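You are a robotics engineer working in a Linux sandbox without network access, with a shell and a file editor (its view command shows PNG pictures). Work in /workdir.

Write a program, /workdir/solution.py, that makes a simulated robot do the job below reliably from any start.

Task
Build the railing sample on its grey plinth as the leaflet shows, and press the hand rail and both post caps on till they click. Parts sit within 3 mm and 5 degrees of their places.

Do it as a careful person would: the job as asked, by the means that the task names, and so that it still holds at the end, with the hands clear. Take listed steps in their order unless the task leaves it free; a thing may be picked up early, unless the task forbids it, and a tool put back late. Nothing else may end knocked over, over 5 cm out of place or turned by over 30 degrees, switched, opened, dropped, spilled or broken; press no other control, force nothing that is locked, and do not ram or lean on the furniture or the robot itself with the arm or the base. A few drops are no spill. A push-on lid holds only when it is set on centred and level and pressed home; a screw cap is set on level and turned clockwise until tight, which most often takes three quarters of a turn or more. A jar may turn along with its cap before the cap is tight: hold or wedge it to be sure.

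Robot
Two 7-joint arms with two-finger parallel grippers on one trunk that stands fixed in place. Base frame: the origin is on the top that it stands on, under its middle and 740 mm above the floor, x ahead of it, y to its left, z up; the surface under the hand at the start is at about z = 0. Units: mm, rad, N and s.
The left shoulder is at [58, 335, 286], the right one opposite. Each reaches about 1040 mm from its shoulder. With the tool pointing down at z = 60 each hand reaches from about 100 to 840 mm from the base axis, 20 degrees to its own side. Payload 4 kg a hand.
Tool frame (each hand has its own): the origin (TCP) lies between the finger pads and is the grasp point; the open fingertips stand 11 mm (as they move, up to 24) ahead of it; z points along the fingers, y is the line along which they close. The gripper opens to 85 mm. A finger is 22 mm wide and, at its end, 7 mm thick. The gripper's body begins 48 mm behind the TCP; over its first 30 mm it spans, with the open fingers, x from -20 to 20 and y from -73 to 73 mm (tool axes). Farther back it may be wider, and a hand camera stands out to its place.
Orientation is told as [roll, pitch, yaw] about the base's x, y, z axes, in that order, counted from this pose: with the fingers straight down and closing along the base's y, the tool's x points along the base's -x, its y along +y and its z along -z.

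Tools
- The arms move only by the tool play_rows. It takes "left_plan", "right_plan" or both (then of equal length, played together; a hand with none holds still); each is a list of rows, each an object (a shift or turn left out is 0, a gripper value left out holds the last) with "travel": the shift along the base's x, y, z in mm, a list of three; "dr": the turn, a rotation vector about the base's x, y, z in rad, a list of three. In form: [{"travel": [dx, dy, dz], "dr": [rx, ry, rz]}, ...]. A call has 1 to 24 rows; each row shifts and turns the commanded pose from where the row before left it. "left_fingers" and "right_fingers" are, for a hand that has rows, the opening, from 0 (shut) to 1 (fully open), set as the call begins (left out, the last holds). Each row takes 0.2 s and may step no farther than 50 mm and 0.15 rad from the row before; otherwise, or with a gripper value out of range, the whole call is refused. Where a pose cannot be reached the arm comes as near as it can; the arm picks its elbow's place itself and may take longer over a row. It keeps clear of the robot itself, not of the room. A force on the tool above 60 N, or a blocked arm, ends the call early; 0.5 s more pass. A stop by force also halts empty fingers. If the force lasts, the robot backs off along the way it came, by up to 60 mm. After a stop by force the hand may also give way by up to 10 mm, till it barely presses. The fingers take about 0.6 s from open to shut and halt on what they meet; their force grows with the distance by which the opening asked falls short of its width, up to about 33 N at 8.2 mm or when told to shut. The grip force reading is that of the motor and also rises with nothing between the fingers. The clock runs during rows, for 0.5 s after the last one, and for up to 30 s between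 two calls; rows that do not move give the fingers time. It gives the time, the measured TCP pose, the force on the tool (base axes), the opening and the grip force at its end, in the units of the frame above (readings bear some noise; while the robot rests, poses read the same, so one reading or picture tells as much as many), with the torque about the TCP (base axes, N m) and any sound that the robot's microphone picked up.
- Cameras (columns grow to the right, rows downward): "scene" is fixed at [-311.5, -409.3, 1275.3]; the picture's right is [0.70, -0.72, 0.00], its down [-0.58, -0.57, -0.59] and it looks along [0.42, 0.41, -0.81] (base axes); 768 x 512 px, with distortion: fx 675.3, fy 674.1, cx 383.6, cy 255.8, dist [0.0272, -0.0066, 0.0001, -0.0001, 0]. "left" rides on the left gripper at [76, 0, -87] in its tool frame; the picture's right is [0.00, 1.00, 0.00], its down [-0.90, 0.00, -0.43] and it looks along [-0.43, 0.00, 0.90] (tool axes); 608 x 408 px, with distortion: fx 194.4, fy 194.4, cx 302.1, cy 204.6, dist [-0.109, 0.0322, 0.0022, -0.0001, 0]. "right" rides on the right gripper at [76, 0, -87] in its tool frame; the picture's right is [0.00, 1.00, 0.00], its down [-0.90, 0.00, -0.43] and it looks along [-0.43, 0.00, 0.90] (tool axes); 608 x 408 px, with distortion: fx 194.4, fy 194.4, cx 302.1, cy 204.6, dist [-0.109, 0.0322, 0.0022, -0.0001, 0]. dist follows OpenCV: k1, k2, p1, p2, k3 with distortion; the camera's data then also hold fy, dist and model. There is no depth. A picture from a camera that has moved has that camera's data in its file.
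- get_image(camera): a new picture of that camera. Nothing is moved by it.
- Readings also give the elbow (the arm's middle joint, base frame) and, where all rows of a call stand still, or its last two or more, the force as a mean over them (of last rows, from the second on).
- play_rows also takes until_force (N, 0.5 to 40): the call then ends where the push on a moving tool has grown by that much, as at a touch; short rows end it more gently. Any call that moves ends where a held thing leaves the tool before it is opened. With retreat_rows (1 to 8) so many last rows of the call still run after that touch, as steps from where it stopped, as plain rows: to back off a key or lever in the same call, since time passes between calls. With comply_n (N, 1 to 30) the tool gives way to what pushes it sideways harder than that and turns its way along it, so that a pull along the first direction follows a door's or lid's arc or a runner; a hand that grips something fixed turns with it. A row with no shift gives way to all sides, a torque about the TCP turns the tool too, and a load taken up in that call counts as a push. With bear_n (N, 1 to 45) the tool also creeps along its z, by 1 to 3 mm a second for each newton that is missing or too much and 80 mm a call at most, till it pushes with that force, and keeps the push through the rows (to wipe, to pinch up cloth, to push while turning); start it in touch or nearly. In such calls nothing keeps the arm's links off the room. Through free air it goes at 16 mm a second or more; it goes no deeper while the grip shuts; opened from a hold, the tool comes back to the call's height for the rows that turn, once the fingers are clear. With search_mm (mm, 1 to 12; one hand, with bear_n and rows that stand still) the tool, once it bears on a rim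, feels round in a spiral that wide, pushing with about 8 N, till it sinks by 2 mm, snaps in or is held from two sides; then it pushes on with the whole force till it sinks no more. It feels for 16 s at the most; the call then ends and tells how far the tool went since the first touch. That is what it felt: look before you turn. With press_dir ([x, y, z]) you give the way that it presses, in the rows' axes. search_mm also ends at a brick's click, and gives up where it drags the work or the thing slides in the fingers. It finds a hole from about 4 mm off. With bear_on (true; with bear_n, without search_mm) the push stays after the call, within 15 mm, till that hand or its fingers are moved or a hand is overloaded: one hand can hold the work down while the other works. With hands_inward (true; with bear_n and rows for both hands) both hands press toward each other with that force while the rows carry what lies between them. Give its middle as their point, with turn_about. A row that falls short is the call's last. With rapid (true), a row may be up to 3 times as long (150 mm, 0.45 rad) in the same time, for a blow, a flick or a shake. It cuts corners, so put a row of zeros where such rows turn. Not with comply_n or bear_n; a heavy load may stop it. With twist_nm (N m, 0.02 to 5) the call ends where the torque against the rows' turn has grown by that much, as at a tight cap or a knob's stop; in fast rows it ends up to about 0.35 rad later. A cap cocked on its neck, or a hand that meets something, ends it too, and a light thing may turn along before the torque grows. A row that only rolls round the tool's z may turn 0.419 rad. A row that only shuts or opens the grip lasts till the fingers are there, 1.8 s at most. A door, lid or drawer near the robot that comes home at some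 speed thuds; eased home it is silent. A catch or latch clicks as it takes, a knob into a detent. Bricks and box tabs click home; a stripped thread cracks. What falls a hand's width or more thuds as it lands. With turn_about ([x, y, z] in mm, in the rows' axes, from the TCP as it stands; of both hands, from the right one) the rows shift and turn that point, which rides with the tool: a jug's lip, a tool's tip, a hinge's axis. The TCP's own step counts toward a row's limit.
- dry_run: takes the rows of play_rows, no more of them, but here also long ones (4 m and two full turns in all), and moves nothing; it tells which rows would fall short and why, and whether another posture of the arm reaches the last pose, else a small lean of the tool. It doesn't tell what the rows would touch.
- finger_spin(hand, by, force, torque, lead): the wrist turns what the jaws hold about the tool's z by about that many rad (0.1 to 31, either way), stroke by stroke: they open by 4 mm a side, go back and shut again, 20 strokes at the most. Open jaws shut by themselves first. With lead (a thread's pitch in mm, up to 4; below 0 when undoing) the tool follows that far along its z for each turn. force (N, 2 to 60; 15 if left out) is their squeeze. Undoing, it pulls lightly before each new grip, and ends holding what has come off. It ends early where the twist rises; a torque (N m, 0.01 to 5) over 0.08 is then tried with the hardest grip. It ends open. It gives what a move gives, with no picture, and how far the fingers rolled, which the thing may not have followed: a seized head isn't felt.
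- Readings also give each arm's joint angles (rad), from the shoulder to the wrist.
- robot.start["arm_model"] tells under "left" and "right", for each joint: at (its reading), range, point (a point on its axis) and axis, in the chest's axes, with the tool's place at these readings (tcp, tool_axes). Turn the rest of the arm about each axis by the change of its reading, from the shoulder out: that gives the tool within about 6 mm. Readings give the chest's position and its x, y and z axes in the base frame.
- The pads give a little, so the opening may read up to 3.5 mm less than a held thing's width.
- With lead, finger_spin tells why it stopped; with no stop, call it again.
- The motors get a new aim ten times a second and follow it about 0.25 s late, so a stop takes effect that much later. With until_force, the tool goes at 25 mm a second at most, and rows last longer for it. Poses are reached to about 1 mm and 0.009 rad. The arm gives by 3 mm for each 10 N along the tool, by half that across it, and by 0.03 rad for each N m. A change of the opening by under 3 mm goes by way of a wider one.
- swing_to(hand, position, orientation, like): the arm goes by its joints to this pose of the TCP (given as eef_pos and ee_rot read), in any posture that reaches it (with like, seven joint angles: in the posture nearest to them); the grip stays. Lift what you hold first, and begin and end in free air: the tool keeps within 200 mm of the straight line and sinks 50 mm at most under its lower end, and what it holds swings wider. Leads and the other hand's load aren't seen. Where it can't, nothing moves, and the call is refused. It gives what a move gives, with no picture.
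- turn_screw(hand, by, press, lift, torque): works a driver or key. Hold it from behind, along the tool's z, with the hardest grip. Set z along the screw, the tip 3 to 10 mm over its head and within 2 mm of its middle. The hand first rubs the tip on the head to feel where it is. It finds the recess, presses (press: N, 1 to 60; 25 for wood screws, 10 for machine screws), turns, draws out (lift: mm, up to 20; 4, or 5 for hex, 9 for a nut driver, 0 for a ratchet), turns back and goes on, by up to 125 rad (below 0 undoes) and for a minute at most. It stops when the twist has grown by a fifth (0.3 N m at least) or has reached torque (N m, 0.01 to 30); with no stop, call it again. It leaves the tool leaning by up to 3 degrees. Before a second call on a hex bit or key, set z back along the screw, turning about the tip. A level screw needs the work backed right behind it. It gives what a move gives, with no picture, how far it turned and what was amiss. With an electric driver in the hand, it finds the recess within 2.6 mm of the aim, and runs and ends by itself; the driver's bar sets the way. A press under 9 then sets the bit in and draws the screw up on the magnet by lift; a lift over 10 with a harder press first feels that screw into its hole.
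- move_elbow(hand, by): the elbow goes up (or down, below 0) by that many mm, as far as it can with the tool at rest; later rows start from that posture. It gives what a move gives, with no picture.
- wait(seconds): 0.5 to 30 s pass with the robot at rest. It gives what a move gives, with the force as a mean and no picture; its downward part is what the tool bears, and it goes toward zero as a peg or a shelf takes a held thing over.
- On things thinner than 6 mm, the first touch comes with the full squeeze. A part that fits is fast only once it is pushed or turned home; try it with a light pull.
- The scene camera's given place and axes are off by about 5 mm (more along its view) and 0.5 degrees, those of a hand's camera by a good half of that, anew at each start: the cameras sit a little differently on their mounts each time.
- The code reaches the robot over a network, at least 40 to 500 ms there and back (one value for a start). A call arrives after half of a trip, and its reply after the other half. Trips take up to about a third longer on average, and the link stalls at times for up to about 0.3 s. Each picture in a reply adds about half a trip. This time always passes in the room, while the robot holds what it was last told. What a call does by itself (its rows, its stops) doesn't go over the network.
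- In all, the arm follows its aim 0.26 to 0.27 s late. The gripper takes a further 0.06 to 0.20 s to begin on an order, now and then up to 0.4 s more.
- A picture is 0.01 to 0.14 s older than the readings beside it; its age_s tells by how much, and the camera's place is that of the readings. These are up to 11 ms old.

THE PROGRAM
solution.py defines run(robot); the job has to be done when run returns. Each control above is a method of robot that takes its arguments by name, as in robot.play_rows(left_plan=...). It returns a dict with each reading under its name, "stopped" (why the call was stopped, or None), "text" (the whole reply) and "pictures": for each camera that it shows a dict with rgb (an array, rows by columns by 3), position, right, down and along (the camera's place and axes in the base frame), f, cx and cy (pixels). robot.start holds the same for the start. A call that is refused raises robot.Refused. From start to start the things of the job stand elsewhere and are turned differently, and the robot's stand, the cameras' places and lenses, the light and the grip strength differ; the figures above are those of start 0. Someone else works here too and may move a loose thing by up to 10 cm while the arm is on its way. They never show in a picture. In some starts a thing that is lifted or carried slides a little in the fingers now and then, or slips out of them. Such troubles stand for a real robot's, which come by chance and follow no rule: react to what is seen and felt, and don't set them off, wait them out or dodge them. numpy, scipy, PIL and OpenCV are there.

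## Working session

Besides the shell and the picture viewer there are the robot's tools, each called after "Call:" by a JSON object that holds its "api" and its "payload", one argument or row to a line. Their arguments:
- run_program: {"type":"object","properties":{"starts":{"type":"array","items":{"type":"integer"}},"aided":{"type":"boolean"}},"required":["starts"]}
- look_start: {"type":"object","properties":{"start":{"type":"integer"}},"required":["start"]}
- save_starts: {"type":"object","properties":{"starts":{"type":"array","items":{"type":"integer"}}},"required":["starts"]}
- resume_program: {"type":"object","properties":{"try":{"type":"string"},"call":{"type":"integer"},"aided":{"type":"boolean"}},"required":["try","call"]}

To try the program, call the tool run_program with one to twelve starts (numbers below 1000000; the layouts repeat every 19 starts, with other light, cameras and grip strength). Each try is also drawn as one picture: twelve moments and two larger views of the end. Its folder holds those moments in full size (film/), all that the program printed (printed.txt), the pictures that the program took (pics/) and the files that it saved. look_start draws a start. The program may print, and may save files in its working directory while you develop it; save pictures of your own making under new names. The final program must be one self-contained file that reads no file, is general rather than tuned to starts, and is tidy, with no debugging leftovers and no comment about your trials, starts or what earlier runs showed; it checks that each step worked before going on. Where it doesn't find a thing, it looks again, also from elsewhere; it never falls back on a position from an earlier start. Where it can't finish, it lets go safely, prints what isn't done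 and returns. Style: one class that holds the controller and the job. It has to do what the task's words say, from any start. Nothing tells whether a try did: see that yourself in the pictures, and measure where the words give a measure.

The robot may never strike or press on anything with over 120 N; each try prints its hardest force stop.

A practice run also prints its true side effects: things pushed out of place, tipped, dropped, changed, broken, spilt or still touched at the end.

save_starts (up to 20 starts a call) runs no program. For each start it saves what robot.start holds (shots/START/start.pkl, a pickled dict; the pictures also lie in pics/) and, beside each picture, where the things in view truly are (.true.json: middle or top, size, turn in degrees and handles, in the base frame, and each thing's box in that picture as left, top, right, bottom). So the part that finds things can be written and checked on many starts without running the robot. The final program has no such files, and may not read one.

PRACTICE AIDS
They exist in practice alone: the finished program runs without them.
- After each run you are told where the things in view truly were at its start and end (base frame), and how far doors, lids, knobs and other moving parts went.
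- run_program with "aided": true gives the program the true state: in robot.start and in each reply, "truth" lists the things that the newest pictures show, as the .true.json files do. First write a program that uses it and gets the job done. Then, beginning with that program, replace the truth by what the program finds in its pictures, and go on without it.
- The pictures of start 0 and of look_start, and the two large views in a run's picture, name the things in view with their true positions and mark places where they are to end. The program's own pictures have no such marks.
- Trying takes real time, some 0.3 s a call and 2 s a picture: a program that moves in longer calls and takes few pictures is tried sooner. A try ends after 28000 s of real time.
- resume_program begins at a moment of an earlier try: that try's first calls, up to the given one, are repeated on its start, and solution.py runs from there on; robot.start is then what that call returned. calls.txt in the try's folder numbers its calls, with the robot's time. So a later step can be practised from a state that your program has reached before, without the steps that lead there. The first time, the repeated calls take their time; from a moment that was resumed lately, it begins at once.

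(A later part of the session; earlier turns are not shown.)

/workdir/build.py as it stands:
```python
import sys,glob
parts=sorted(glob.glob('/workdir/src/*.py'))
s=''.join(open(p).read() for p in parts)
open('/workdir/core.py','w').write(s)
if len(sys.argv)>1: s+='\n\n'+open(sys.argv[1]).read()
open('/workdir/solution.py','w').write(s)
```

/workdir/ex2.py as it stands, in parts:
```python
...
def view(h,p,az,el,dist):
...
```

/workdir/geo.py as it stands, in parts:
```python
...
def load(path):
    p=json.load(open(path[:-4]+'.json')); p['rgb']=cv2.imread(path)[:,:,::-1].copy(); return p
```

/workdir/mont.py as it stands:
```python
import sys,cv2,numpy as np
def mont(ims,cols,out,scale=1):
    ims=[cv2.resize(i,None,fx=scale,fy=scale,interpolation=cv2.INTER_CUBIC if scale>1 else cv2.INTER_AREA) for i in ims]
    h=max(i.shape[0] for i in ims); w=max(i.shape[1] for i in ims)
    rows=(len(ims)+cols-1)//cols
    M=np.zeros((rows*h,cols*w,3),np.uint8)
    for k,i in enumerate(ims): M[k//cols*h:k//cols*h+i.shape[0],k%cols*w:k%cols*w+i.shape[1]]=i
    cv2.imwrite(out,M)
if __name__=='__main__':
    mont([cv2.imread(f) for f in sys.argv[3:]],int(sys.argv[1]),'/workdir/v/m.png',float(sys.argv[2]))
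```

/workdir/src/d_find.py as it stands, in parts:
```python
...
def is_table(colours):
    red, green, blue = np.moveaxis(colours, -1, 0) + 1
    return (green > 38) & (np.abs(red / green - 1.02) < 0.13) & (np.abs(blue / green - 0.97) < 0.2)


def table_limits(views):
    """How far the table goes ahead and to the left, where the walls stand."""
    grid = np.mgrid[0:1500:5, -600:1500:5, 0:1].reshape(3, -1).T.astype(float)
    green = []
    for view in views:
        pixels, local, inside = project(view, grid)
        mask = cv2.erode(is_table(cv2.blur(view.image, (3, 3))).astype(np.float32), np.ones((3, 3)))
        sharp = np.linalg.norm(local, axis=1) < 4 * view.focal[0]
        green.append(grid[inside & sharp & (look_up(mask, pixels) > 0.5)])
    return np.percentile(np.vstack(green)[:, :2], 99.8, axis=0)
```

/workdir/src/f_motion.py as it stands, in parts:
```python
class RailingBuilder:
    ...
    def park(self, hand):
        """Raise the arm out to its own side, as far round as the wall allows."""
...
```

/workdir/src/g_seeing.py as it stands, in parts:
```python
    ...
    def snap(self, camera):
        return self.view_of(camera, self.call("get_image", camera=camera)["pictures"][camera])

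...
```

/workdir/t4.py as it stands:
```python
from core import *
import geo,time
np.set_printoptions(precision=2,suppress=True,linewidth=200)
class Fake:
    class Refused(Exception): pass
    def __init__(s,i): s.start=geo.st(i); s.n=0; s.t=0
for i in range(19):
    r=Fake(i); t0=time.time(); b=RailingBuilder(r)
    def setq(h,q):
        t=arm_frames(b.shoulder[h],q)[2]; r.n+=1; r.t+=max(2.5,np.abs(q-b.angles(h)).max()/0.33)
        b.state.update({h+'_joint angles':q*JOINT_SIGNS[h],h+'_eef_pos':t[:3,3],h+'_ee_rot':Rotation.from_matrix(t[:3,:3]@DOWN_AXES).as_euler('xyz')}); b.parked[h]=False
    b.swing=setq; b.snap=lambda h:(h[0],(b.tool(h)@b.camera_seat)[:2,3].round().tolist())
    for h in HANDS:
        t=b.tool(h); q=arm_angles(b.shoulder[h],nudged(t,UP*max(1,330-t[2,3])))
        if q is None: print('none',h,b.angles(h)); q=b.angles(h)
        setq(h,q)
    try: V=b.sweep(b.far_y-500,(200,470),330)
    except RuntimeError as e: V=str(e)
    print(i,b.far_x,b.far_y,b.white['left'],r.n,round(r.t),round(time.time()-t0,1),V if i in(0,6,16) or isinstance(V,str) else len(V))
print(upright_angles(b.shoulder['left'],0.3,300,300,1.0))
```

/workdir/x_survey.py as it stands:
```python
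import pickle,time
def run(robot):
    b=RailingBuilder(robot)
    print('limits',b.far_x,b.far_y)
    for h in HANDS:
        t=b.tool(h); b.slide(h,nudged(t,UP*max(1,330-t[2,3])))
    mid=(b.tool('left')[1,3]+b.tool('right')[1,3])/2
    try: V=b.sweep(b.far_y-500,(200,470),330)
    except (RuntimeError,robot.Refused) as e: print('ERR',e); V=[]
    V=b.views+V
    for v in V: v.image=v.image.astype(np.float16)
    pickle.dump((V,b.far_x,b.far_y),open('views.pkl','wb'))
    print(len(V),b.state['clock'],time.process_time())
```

View /workdir/v/m.png

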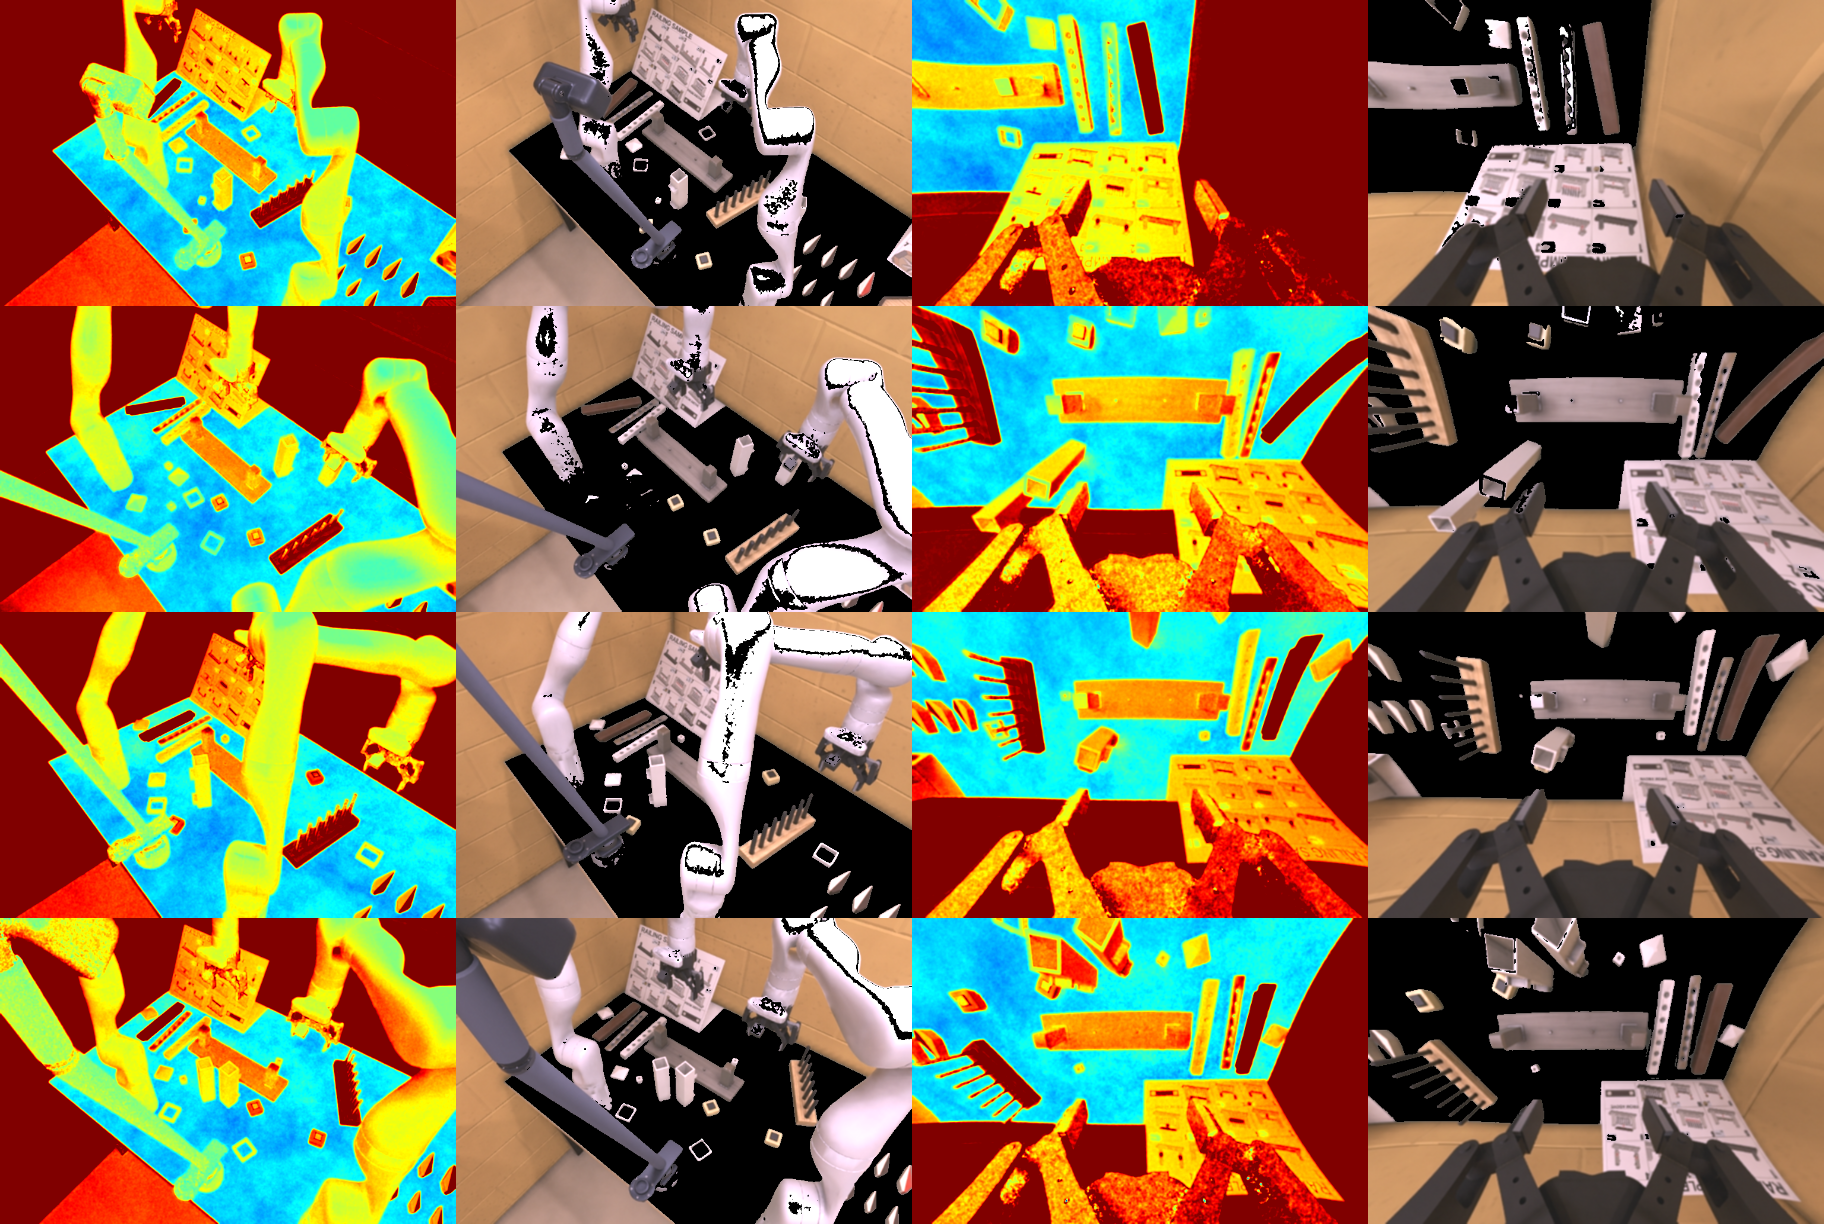

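```bash
cd /workdir && python - <<'E'
p='/workdir/src/d_find.py'; s=open(p).read()
s=s.replace("return (green > 38) & (np.abs(red / green - 1.02) < 0.13) & (np.abs(blue / green - 0.97) < 0.2)",
"return (green > 38) & (green < 170) & (red / green < 1.2 - green / 1000) & (np.abs(blue / green - 0.96) < 0.17)")
s=s.replace('''        mask = cv2.erode(is_table(cv2.blur(view.image, (3, 3))).astype(np.float32), np.ones((3, 3)))
''','''        patches = ndimage.label(ndimage.binary_opening(is_table(cv2.blur(view.image, (3, 3))), np.ones((5, 5))))[0]
        mask = ((np.bincount(patches.ravel()) > 600)[patches] & (patches > 0)).astype(np.float32)
''')
open(p,'w').write(s)
E
python build.py x_survey.py; sed -i "s/if q is None: print('none',h,b.angles(h)); q=b.angles(h)/if q is None: q=upright_angles(b.shoulder[h],np.arctan2(*(t[:2,3]-b.shoulder[h][:2])[::-1]),400,330,b.angles(h)[6])/" t4.py; python t4.py | cut -c1-70
```

```text
0 695.0 735.0 [ 99. 103.  83.] 15 71 1.9 [('l', [200.0, 145.0]), ('l',
1 740.0 630.0 [88. 94. 79.] 15 61 1.7 10
2 760.0 590.0 [101. 116.  94.] 15 57 1.3 10
3 740.0 625.0 [112. 120.  95.] 15 60 1.3 10
4 750.0 685.0 [ 94. 104.  87.] 16 63 2.1 10
5 755.0 595.0 [ 93. 101.  82.] 16 64 1.8 10
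6 745.0 995.0 [103. 116. 102.] 14 52 1.4 [('l', [200.0, -55.0]), ('l',
7 760.0 485.0 [89. 94. 74.] 15 55 1.0 10
8 740.0 690.0 [102. 112.  91.] 17 63 2.2 10
9 740.0 685.0 [ 96. 106.  90.] 17 65 2.1 10
10 750.0 705.0 [142. 145. 115.] 14 63 0.7 10
11 760.0 595.0 [117. 128. 107.] 16 65 1.9 10
12 700.0 835.0 [ 92. 102.  86.] 17 69 2.6 10
13 700.0 1030.0 [ 97. 109.  88.] 14 52 1.1 10
14 695.0 630.0 [ 95. 100.  76.] 15 68 1.4 10
15 740.0 680.0 [ 95. 104.  85.] 16 63 3.0 10
16 690.0 440.0 [123. 135. 111.] 15 59 1.5 [('l', [200.0, 80.0]), ('l',
17 745.0 980.0 [123. 132. 104.] 15 68 1.9 10
18 740.0 580.0 [111. 120.  98.] 16 59 1.7 10
[0.3  0.   0.   1.88 0.   1.26 1.  ]
```

```bash
cd /workdir && python - <<'E'
s=open('x_survey.py').read()
s=s.replace("    V=b.views+V\n","    b.park('left'); b.park('right'); V=b.views+V+[b.snap('scene')]\n")
open('x_survey.py','w').write(s)
E
python build.py x_survey.py
```

```text
(no output)
```

Call:
{"api": "run_program", "payload": {
  "starts": [0,2,6,7,8,10,11,16]
}}

```text
start 0: the program ran to its end; ended at 91 s after 28 calls; force stops 0; side effects: none; picture: runs/007_start0/film.png
truly, at the start (base frame, mm): post skirt middle [182.0, 308.0, 9.0], turned 42.0 degrees; post sleeve middle [165.0, 90.0, 95.0], turned 176.0 degrees; foot block middle [115.0, 452.0, 12.0], turned 115.0 degrees; amber post light middle [69.0, -123.0, 21.0], turned 148.0 degrees; post skirt middle [473.0, 229.0, 9.0], turned -13.0 degrees; post sleeve middle [358.0, -250.0, 95.0], turned -148.0 degrees; foot block middle [121.0, 147.0, 12.0], turned 117.0 degrees; amber post light middle [22.0, 100.0, 21.0], turned 137.0 degrees; thick bottom rail middle [330.0, 470.0, 14.0], turned 2.0 degrees; silver top rail middle [342.0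, 552.0, 9.0], turned 0.0 degrees; black baluster middle [215.0, -47.0, 71.0], turned -103.0 degrees; black baluster middle [251.0, -55.0, 71.0], turned -103.0 degrees; black baluster middle [286.0, -63.0, 71.0], turned -103.0 degrees; black baluster middle [321.0, -71.0, 71.0], turned -103.0 degrees; black baluster middle [356.0, -79.0, 71.0], turned -103.0 degrees; black baluster middle [391.0, -88.0, 71.0], turned -103.0 degrees
truly, at the end (base frame, mm): post skirt middle [182.0, 308.0, 9.0], turned 42.0 degrees; post sleeve middle [165.0, 90.0, 95.0], turned 176.0 degrees; foot block middle [115.0, 452.0, 12.0], turned 115.0 degrees; amber post light middle [69.0, -123.0, 21.0], turned 148.0 degrees; post skirt middle [473.0, 229.0, 9.0], turned -13.0 degrees; post sleeve middle [358.0, -250.0, 95.0], turned -148.0 degrees; foot block middle [121.0, 147.0, 12.0], turned 117.0 degrees; amber post light middle [22.0, 100.0, 21.0], turned 137.0 degrees; thick bottom rail middle [330.0, 470.0, 14.0], turned 2.0 degrees; silver top rail middle [342.0, 552.0, 9.0], turned 0.0 degrees; black baluster middle [215.0, -47.0, 71.0], turned -103.0 degrees; black baluster middle [251.0, -55.0, 71.0], turned -103.0 degrees; black baluster middle [286.0, -63.0, 71.0], turned -103.0 degrees; black baluster middle [321.0, -71.0, 71.0], turned -103.0 degrees; black baluster middle [356.0, -79.0, 71.0], turned -103.0 degrees; black baluster middle [391.0, -88.0, 71.0], turned -103.0 degrees
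limits 695.0 735.0
14 90.0 4.627252501

start 2: the program ran to its end; ended at 63 s after 27 calls; force stops 0; side effects: none; picture: runs/007_start2/film.png
truly, at the start (base frame, mm): post skirt middle [238.0, 204.0, 9.0], turned -97.0 degrees; post sleeve middle [86.0, -205.0, 95.0], turned -108.0 degrees; foot block middle [223.0, -14.0, 12.0], turned 117.0 degrees; amber post light middle [507.0, -166.0, 21.0], turned -79.0 degrees; post skirt middle [274.0, -130.0, 9.0], turned 51.0 degrees; post sleeve middle [603.0, -109.0, 95.0], turned -96.0 degrees; foot block middle [196.0, 138.0, 12.0], turned -6.0 degrees; amber post light middle [258.0, 85.0, 21.0], turned 96.0 degrees; thick bottom rail middle [392.0, 336.0, 14.0], turned 4.0 degrees; silver top rail middle [407.0, 388.0, 9.0], turned 0.0 degrees; black baluster middle [235.0, -286.0, 71.0], turned -96.0 degrees; black baluster middle [271.0, -290.0, 71.0], turned -96.0 degrees; black baluster middle [306.0, -293.0, 71.0], turned -96.0 degrees; black baluster middle [342.0, -297.0, 71.0], turned -96.0 degrees; black baluster middle [378.0, -300.0, 71.0], turned -96.0 degrees; black baluster middle [414.0, -304.0, 71.0], turned -96.0 degrees
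truly, at the end (base frame, mm): post skirt middle [238.0, 204.0, 9.0], turned -97.0 degrees; post sleeve middle [86.0, -205.0, 95.0], turned -108.0 degrees; foot block middle [223.0, -14.0, 12.0], turned 117.0 degrees; amber post light middle [507.0, -166.0, 21.0], turned -79.0 degrees; post skirt middle [274.0, -130.0, 9.0], turned 51.0 degrees; post sleeve middle [603.0, -109.0, 95.0], turned -96.0 degrees; foot block middle [196.0, 138.0, 12.0], turned -6.0 degrees; amber post light middle [258.0, 85.0, 21.0], turned 96.0 degrees; thick bottom rail middle [392.0, 336.0, 14.0], turned 4.0 degrees; silver top rail middle [407.0, 388.0, 9.0], turned 0.0 degrees; black baluster middle [235.0, -286.0, 71.0], turned -96.0 degrees; black baluster middle [271.0, -290.0, 71.0], turned -96.0 degrees; black baluster middle [306.0, -293.0, 71.0], turned -96.0 degrees; black baluster middle [342.0, -297.0, 71.0], turned -96.0 degrees; black baluster middle [378.0, -300.0, 71.0], turned -96.0 degrees; black baluster middle [414.0, -304.0, 71.0], turned -96.0 degrees
limits 760.0 590.0
14 62.3 3.532938236

start 6: the program ran to its end; ended at 60 s after 27 calls; force stops 0; side effects: none; picture: runs/007_start6/film.png
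truly, at the start (base frame, mm): post skirt middle [161.0, 331.0, 9.0], turned -115.0 degrees; post sleeve middle [541.0, 185.0, 95.0], turned 163.0 degrees; foot block middle [92.0, 476.0, 12.0], turned 57.0 degrees; amber post light middle [210.0, 225.0, 21.0], turned 56.0 degrees; post skirt middle [147.0, 107.0, 9.0], turned -137.0 degrees; post sleeve middle [522.0, 421.0, 95.0], turned -160.0 degrees; foot block middle [228.0, 136.0, 12.0], turned -92.0 degrees; amber post light middle [268.0, 397.0, 21.0], turned -155.0 degrees; thick bottom rail middle [335.0, 717.0, 14.0], turned 6.0 degrees; silver top rail middle [397.0, 792.0, 9.0], turned -1.0 degrees; black baluster middle [406.0, 99.0, 71.0], turned -100.0 degrees; black baluster middle [441.0, 93.0, 71.0], turned -100.0 degrees; black baluster middle [477.0, 87.0, 71.0], turned -100.0 degrees; black baluster middle [512.0, 80.0, 71.0], turned -100.0 degrees; black baluster middle [548.0, 74.0, 71.0], turned -100.0 degrees; black baluster middle [583.0, 67.0, 71.0], turned -100.0 degrees
truly, at the end (base frame, mm): post skirt middle [161.0, 331.0, 9.0], turned -115.0 degrees; post sleeve middle [541.0, 185.0, 95.0], turned 163.0 degrees; foot block middle [92.0, 476.0, 12.0], turned 57.0 degrees; amber post light middle [210.0, 225.0, 21.0], turned 56.0 degrees; post skirt middle [147.0, 107.0, 9.0], turned -137.0 degrees; post sleeve middle [522.0, 421.0, 95.0], turned -160.0 degrees; foot block middle [228.0, 136.0, 12.0], turned -92.0 degrees; amber post light middle [268.0, 397.0, 21.0], turned -155.0 degrees; thick bottom rail middle [335.0, 717.0, 14.0], turned 6.0 degrees; silver top rail middle [397.0, 792.0, 9.0], turned -1.0 degrees; black baluster middle [406.0, 99.0, 71.0], turned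 -100.0 degrees; black baluster middle [441.0, 93.0, 71.0], turned -100.0 degrees; black baluster middle [477.0, 87.0, 71.0], turned -100.0 degrees; black baluster middle [512.0, 80.0, 71.0], turned -100.0 degrees; black baluster middle [548.0, 74.0, 71.0], turned -100.0 degrees; black baluster middle [583.0, 67.0, 71.0], turned -100.0 degrees
limits 745.0 995.0
14 59.8 3.305880993

start 7: the program ran to its end; ended at 65 s after 29 calls; force stops 0; side effects: none; picture: runs/007_start7/film.png
truly, at the start (base frame, mm): post skirt middle [258.0, 113.0, 9.0], turned -80.0 degrees; post sleeve middle [607.0, -251.0, 95.0], turned 164.0 degrees; foot block middle [517.0, -133.0, 12.0], turned -71.0 degrees; amber post light middle [241.0, -70.0, 21.0], turned 180.0 degrees; post skirt middle [503.0, -22.0, 9.0], turned -21.0 degrees; post sleeve middle [635.0, -392.0, 95.0], turned -21.0 degrees; foot block middle [256.0, -225.0, 12.0], turned -118.0 degrees; amber post light middle [186.0, -215.0, 21.0], turned -168.0 degrees; thick bottom rail middle [383.0, 220.0, 14.0], turned 8.0 degrees; silver top rail middle [390.0, 323.0, 9.0], turned 0.0 degrees; black baluster middle [267.0, -379.0, 71.0], turned -88.0 degrees; black baluster middle [303.0, -377.0, 71.0], turned -88.0 degrees; black baluster middle [339.0, -376.0, 71.0], turned -88.0 degrees; black baluster middle [375.0, -374.0, 71.0], turned -88.0 degrees; black baluster middle [411.0, -373.0, 71.0], turned -88.0 degrees; black baluster middle [447.0, -371.0, 71.0], turned -88.0 degrees
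truly, at the end (base frame, mm): post skirt middle [258.0, 113.0, 9.0], turned -80.0 degrees; post sleeve middle [607.0, -251.0, 95.0], turned 164.0 degrees; foot block middle [517.0, -133.0, 12.0], turned -71.0 degrees; amber post light middle [241.0, -70.0, 21.0], turned 180.0 degrees; post skirt middle [503.0, -22.0, 9.0], turned -21.0 degrees; post sleeve middle [635.0, -392.0, 95.0], turned -21.0 degrees; foot block middle [256.0, -225.0, 12.0], turned -118.0 degrees; amber post light middle [186.0, -215.0, 21.0], turned -168.0 degrees; thick bottom rail middle [383.0, 220.0, 14.0], turned 8.0 degrees; silver top rail middle [390.0, 323.0, 9.0], turned 0.0 degrees; black baluster middle [267.0, -379.0, 71.0], turned -88.0 degrees; black baluster middle [303.0, -377.0, 71.0], turned -88.0 degrees; black baluster middle [339.0, -376.0, 71.0], turned -88.0 degrees; black baluster middle [375.0, -374.0, 71.0], turned -88.0 degrees; black baluster middle [411.0, -373.0, 71.0], turned -88.0 degrees; black baluster middle [447.0, -371.0, 71.0], turned -88.0 degrees
limits 760.0 485.0
14 65.2 4.591203179

start 8: the program ran to its end; ended at 72 s after 28 calls; force stops 0; side effects: none; picture: runs/007_start8/film.png
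truly, at the start (base frame, mm): post skirt middle [267.0, 254.0, 9.0], turned 80.0 degrees; post sleeve middle [74.0, -88.0, 95.0], turned 10.0 degrees; foot block middle [627.0, 148.0, 12.0], turned 160.0 degrees; amber post light middle [181.0, -64.0, 21.0], turned 147.0 degrees; post skirt middle [170.0, 45.0, 9.0], turned 56.0 degrees; post sleeve middle [479.0, -74.0, 95.0], turned -91.0 degrees; foot block middle [485.0, -4.0, 12.0], turned 123.0 degrees; amber post light middle [515.0, -311.0, 21.0], turned -165.0 degrees; thick bottom rail middle [332.0, 410.0, 14.0], turned -1.0 degrees; silver top rail middle [393.0, 518.0, 9.0], turned 1.0 degrees; black baluster middle [278.0, -183.0, 71.0], turned -89.0 degrees; black baluster middle [314.0, -182.0, 71.0], turned -89.0 degrees; black baluster middle [350.0, -181.0, 71.0], turned -89.0 degrees; black baluster middle [386.0, -180.0, 71.0], turned -89.0 degrees; black baluster middle [422.0, -179.0, 71.0], turned -89.0 degrees; black baluster middle [458.0, -178.0, 71.0], turned -89.0 degrees
truly, at the end (base frame, mm): post skirt middle [267.0, 254.0, 9.0], turned 80.0 degrees; post sleeve middle [74.0, -88.0, 95.0], turned 10.0 degrees; foot block middle [627.0, 148.0, 12.0], turned 160.0 degrees; amber post light middle [181.0, -64.0, 21.0], turned 147.0 degrees; post skirt middle [170.0, 45.0, 9.0], turned 56.0 degrees; post sleeve middle [479.0, -74.0, 95.0], turned -91.0 degrees; foot block middle [485.0, -4.0, 12.0], turned 123.0 degrees; amber post light middle [515.0, -311.0, 21.0], turned -165.0 degrees; thick bottom rail middle [332.0, 410.0, 14.0], turned -1.0 degrees; silver top rail middle [393.0, 518.0, 9.0], turned 1.0 degrees; black baluster middle [278.0, -183.0, 71.0], turned -89.0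 degrees; black baluster middle [314.0, -182.0, 71.0], turned -89.0 degrees; black baluster middle [350.0, -181.0, 71.0], turned -89.0 degrees; black baluster middle [386.0, -180.0, 71.0], turned -89.0 degrees; black baluster middle [422.0, -179.0, 71.0], turned -89.0 degrees; black baluster middle [458.0, -178.0, 71.0], turned -89.0 degrees
limits 740.0 690.0
14 72.1 3.982892128

start 10: the program ran to its end; ended at 68 s after 27 calls; force stops 0; side effects: none; picture: runs/007_start10/film.png
truly, at the start (base frame, mm): post skirt middle [130.0, 246.0, 9.0], turned -72.0 degrees; post sleeve middle [495.0, 227.0, 95.0], turned 122.0 degrees; foot block middle [187.0, 164.0, 12.0], turned 46.0 degrees; amber post light middle [301.0, -337.0, 21.0], turned -18.0 degrees; post skirt middle [480.0, -94.0, 9.0], turned -66.0 degrees; post sleeve middle [616.0, 80.0, 95.0], turned -42.0 degrees; foot block middle [214.0, -131.0, 12.0], turned 74.0 degrees; amber post light middle [227.0, 41.0, 21.0], turned 159.0 degrees; thick bottom rail middle [407.0, 425.0, 14.0], turned 0.0 degrees; silver top rail middle [333.0, 523.0, 9.0], turned -14.0 degrees; black baluster middle [382.0, -186.0, 71.0], turned -121.0 degrees; black baluster middle [413.0, -204.0, 71.0], turned -121.0 degrees; black baluster middle [444.0, -223.0, 71.0], turned -121.0 degrees; black baluster middle [475.0, -241.0, 71.0], turned -121.0 degrees; black baluster middle [506.0, -259.0, 71.0], turned -121.0 degrees; black baluster middle [537.0, -278.0, 71.0], turned -121.0 degrees
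truly, at the end (base frame, mm): post skirt middle [130.0, 246.0, 9.0], turned -72.0 degrees; post sleeve middle [495.0, 227.0, 95.0], turned 122.0 degrees; foot block middle [187.0, 164.0, 12.0], turned 46.0 degrees; amber post light middle [301.0, -337.0, 21.0], turned -18.0 degrees; post skirt middle [480.0, -94.0, 9.0], turned -66.0 degrees; post sleeve middle [616.0, 80.0, 95.0], turned -42.0 degrees; foot block middle [214.0, -131.0, 12.0], turned 74.0 degrees; amber post light middle [227.0, 41.0, 21.0], turned 159.0 degrees; thick bottom rail middle [407.0, 425.0, 14.0], turned 0.0 degrees; silver top rail middle [333.0, 523.0, 9.0], turned -14.0 degrees; black baluster middle [382.0, -186.0, 71.0], turned -121.0 degrees; black baluster middle [413.0, -204.0, 71.0], turned -121.0 degrees; black baluster middle [444.0, -223.0, 71.0], turned -121.0 degrees; black baluster middle [475.0, -241.0, 71.0], turned -121.0 degrees; black baluster middle [506.0, -259.0, 71.0], turned -121.0 degrees; black baluster middle [537.0, -278.0, 71.0], turned -121.0 degrees
limits 750.0 705.0
14 67.3 2.751451852

start 11: the program ran to its end; ended at 72 s after 28 calls; force stops 0; side effects: none; picture: runs/007_start11/film.png
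truly, at the start (base frame, mm): post skirt middle [104.0, 137.0, 9.0], turned 140.0 degrees; post sleeve middle [226.0, 58.0, 95.0], turned 150.0 degrees; foot block middle [487.0, 243.0, 12.0], turned -173.0 degrees; amber post light middle [99.0, 27.0, 21.0], turned -70.0 degrees; post skirt middle [464.0, -418.0, 9.0], turned 99.0 degrees; post sleeve middle [492.0, -51.0, 95.0], turned 69.0 degrees; foot block middle [373.0, -161.0, 12.0], turned -90.0 degrees; amber post light middle [579.0, -124.0, 21.0], turned -23.0 degrees; thick bottom rail middle [352.0, 324.0, 14.0], turned 4.0 degrees; silver top rail middle [403.0, 389.0, 9.0], turned 1.0 degrees; black baluster middle [300.0, -280.0, 71.0], turned -96.0 degrees; black baluster middle [336.0, -284.0, 71.0], turned -96.0 degrees; black baluster middle [372.0, -287.0, 71.0], turned -96.0 degrees; black baluster middle [407.0, -291.0, 71.0], turned -96.0 degrees; black baluster middle [443.0, -294.0, 71.0], turned -96.0 degrees; black baluster middle [479.0, -298.0, 71.0], turned -96.0 degrees
truly, at the end (base frame, mm): post skirt middle [104.0, 137.0, 9.0], turned 140.0 degrees; post sleeve middle [226.0, 58.0, 95.0], turned 150.0 degrees; foot block middle [487.0, 243.0, 12.0], turned -173.0 degrees; amber post light middle [99.0, 27.0, 21.0], turned -70.0 degrees; post skirt middle [464.0, -418.0, 9.0], turned 99.0 degrees; post sleeve middle [492.0, -51.0, 95.0], turned 69.0 degrees; foot block middle [373.0, -161.0, 12.0], turned -90.0 degrees; amber post light middle [579.0, -124.0, 21.0], turned -23.0 degrees; thick bottom rail middle [352.0, 324.0, 14.0], turned 4.0 degrees; silver top rail middle [403.0, 389.0, 9.0], turned 1.0 degrees; black baluster middle [300.0, -280.0, 71.0], turned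 -96.0 degrees; black baluster middle [336.0, -284.0, 71.0], turned -96.0 degrees; black baluster middle [372.0, -287.0, 71.0], turned -96.0 degrees; black baluster middle [407.0, -291.0, 71.0], turned -96.0 degrees; black baluster middle [443.0, -294.0, 71.0], turned -96.0 degrees; black baluster middle [479.0, -298.0, 71.0], turned -96.0 degrees
limits 760.0 595.0
14 71.9 3.764688904

start 16: the program ran to its end; ended at 68 s after 27 calls; force stops 0; side effects: none; picture: runs/007_start16/film.png
truly, at the start (base frame, mm): post skirt middle [129.0, 228.0, 9.0], turned 173.0 degrees; post sleeve middle [415.0, -381.0, 95.0], turned 133.0 degrees; foot block middle [112.0, 30.0, 12.0], turned 71.0 degrees; amber post light middle [105.0, -463.0, 21.0], turned -4.0 degrees; post skirt middle [566.0, -203.0, 9.0], turned 148.0 degrees; post sleeve middle [454.0, -204.0, 95.0], turned 15.0 degrees; foot block middle [153.0, -161.0, 12.0], turned 14.0 degrees; amber post light middle [218.0, -278.0, 21.0], turned 80.0 degrees; thick bottom rail middle [330.0, 173.0, 14.0], turned -8.0 degrees; silver top rail middle [339.0, 242.0, 9.0], turned 2.0 degrees; black baluster middle [221.0, -515.0, 71.0], turned -80.0 degrees; black baluster middle [256.0, -509.0, 71.0], turned -80.0 degrees; black baluster middle [291.0, -502.0, 71.0], turned -80.0 degrees; black baluster middle [327.0, -496.0, 71.0], turned -80.0 degrees; black baluster middle [362.0, -489.0, 71.0], turned -80.0 degrees; black baluster middle [398.0, -483.0, 71.0], turned -80.0 degrees
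truly, at the end (base frame, mm): post skirt middle [129.0, 228.0, 9.0], turned 173.0 degrees; post sleeve middle [415.0, -381.0, 95.0], turned 133.0 degrees; foot block middle [112.0, 30.0, 12.0], turned 71.0 degrees; amber post light middle [105.0, -463.0, 21.0], turned -4.0 degrees; post skirt middle [566.0, -203.0, 9.0], turned 148.0 degrees; post sleeve middle [454.0, -204.0, 95.0], turned 15.0 degrees; foot block middle [153.0, -161.0, 12.0], turned 14.0 degrees; amber post light middle [218.0, -278.0, 21.0], turned 80.0 degrees; thick bottom rail middle [330.0, 173.0, 14.0], turned -8.0 degrees; silver top rail middle [339.0, 242.0, 9.0], turned 2.0 degrees; black baluster middle [221.0, -515.0, 71.0], turned -80.0 degrees; black baluster middle [256.0, -509.0, 71.0], turned -80.0 degrees; black baluster middle [291.0, -502.0, 71.0], turned -80.0 degrees; black baluster middle [327.0, -496.0, 71.0], turned -80.0 degrees; black baluster middle [362.0, -489.0, 71.0], turned -80.0 degrees; black baluster middle [398.0, -483.0, 71.0], turned -80.0 degrees
limits 690.0 440.0
14 67.5 3.116317776
```

```bash
cd /workdir && ls -la runs/007_start0 && cat > t6.py <<'E'
from core import *
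import pickle,sys
from mont import mont
V,fx,fy=pickle.load(open('runs/007_start0/views.pkl','rb'))
ims=[(v.image.astype(np.float32)[...,::-1]*1.0).clip(0,255).astype(np.uint8) for v in V[3:12]]
mont(ims,3,'v/m.png')
for v in V: 
    im=v.image.astype(np.float32); print(v.hand,np.median(im[is_table(im)],0),end='; ')
E
python t6.py
```

```text
total 23660
drwxr-xr-x  4 agent agent     4096 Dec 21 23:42 .
drwxr-xr-x 18 agent agent     4096 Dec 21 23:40 ..
-rw-r--r--  1 agent agent      533 Jan  1  1970 calls.txt
drwxr-xr-x  2 agent agent     4096 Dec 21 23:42 film
-rw-r--r--  1 agent agent  1500048 Jan  1  1970 film.png
drwxr-xr-x  2 agent agent     4096 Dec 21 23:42 pics
-rw-r--r--  1 agent agent       39 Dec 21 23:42 printed.txt
-rw-r--r--  1 agent agent    34341 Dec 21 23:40 solution.py
-rw-r--r--  1 agent agent 22659479 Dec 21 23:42 views.pkl
scene [91.6875 91.375  90.5   ]; right [90.625  89.9375 88.125 ]; left [93.9375 94.1875 94.    ]; left [85.875  88.375  87.9375]; left [68.6875 69.875  68.6875]; left [73.75   73.8125 74.6875]; left [66.6875 66.     65.0625]; left [73.75   73.8125 72.3125]; left [74.75 75.75 73.5 ]; right [91.5625 90.75   89.125 ]; right [102.8125 103.375  102.    ]; right [96.25   94.9375 95.0625]; right [83.1875 82.375  81.1875]; scene [95.8125 96.125  95.25  ]; 
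```

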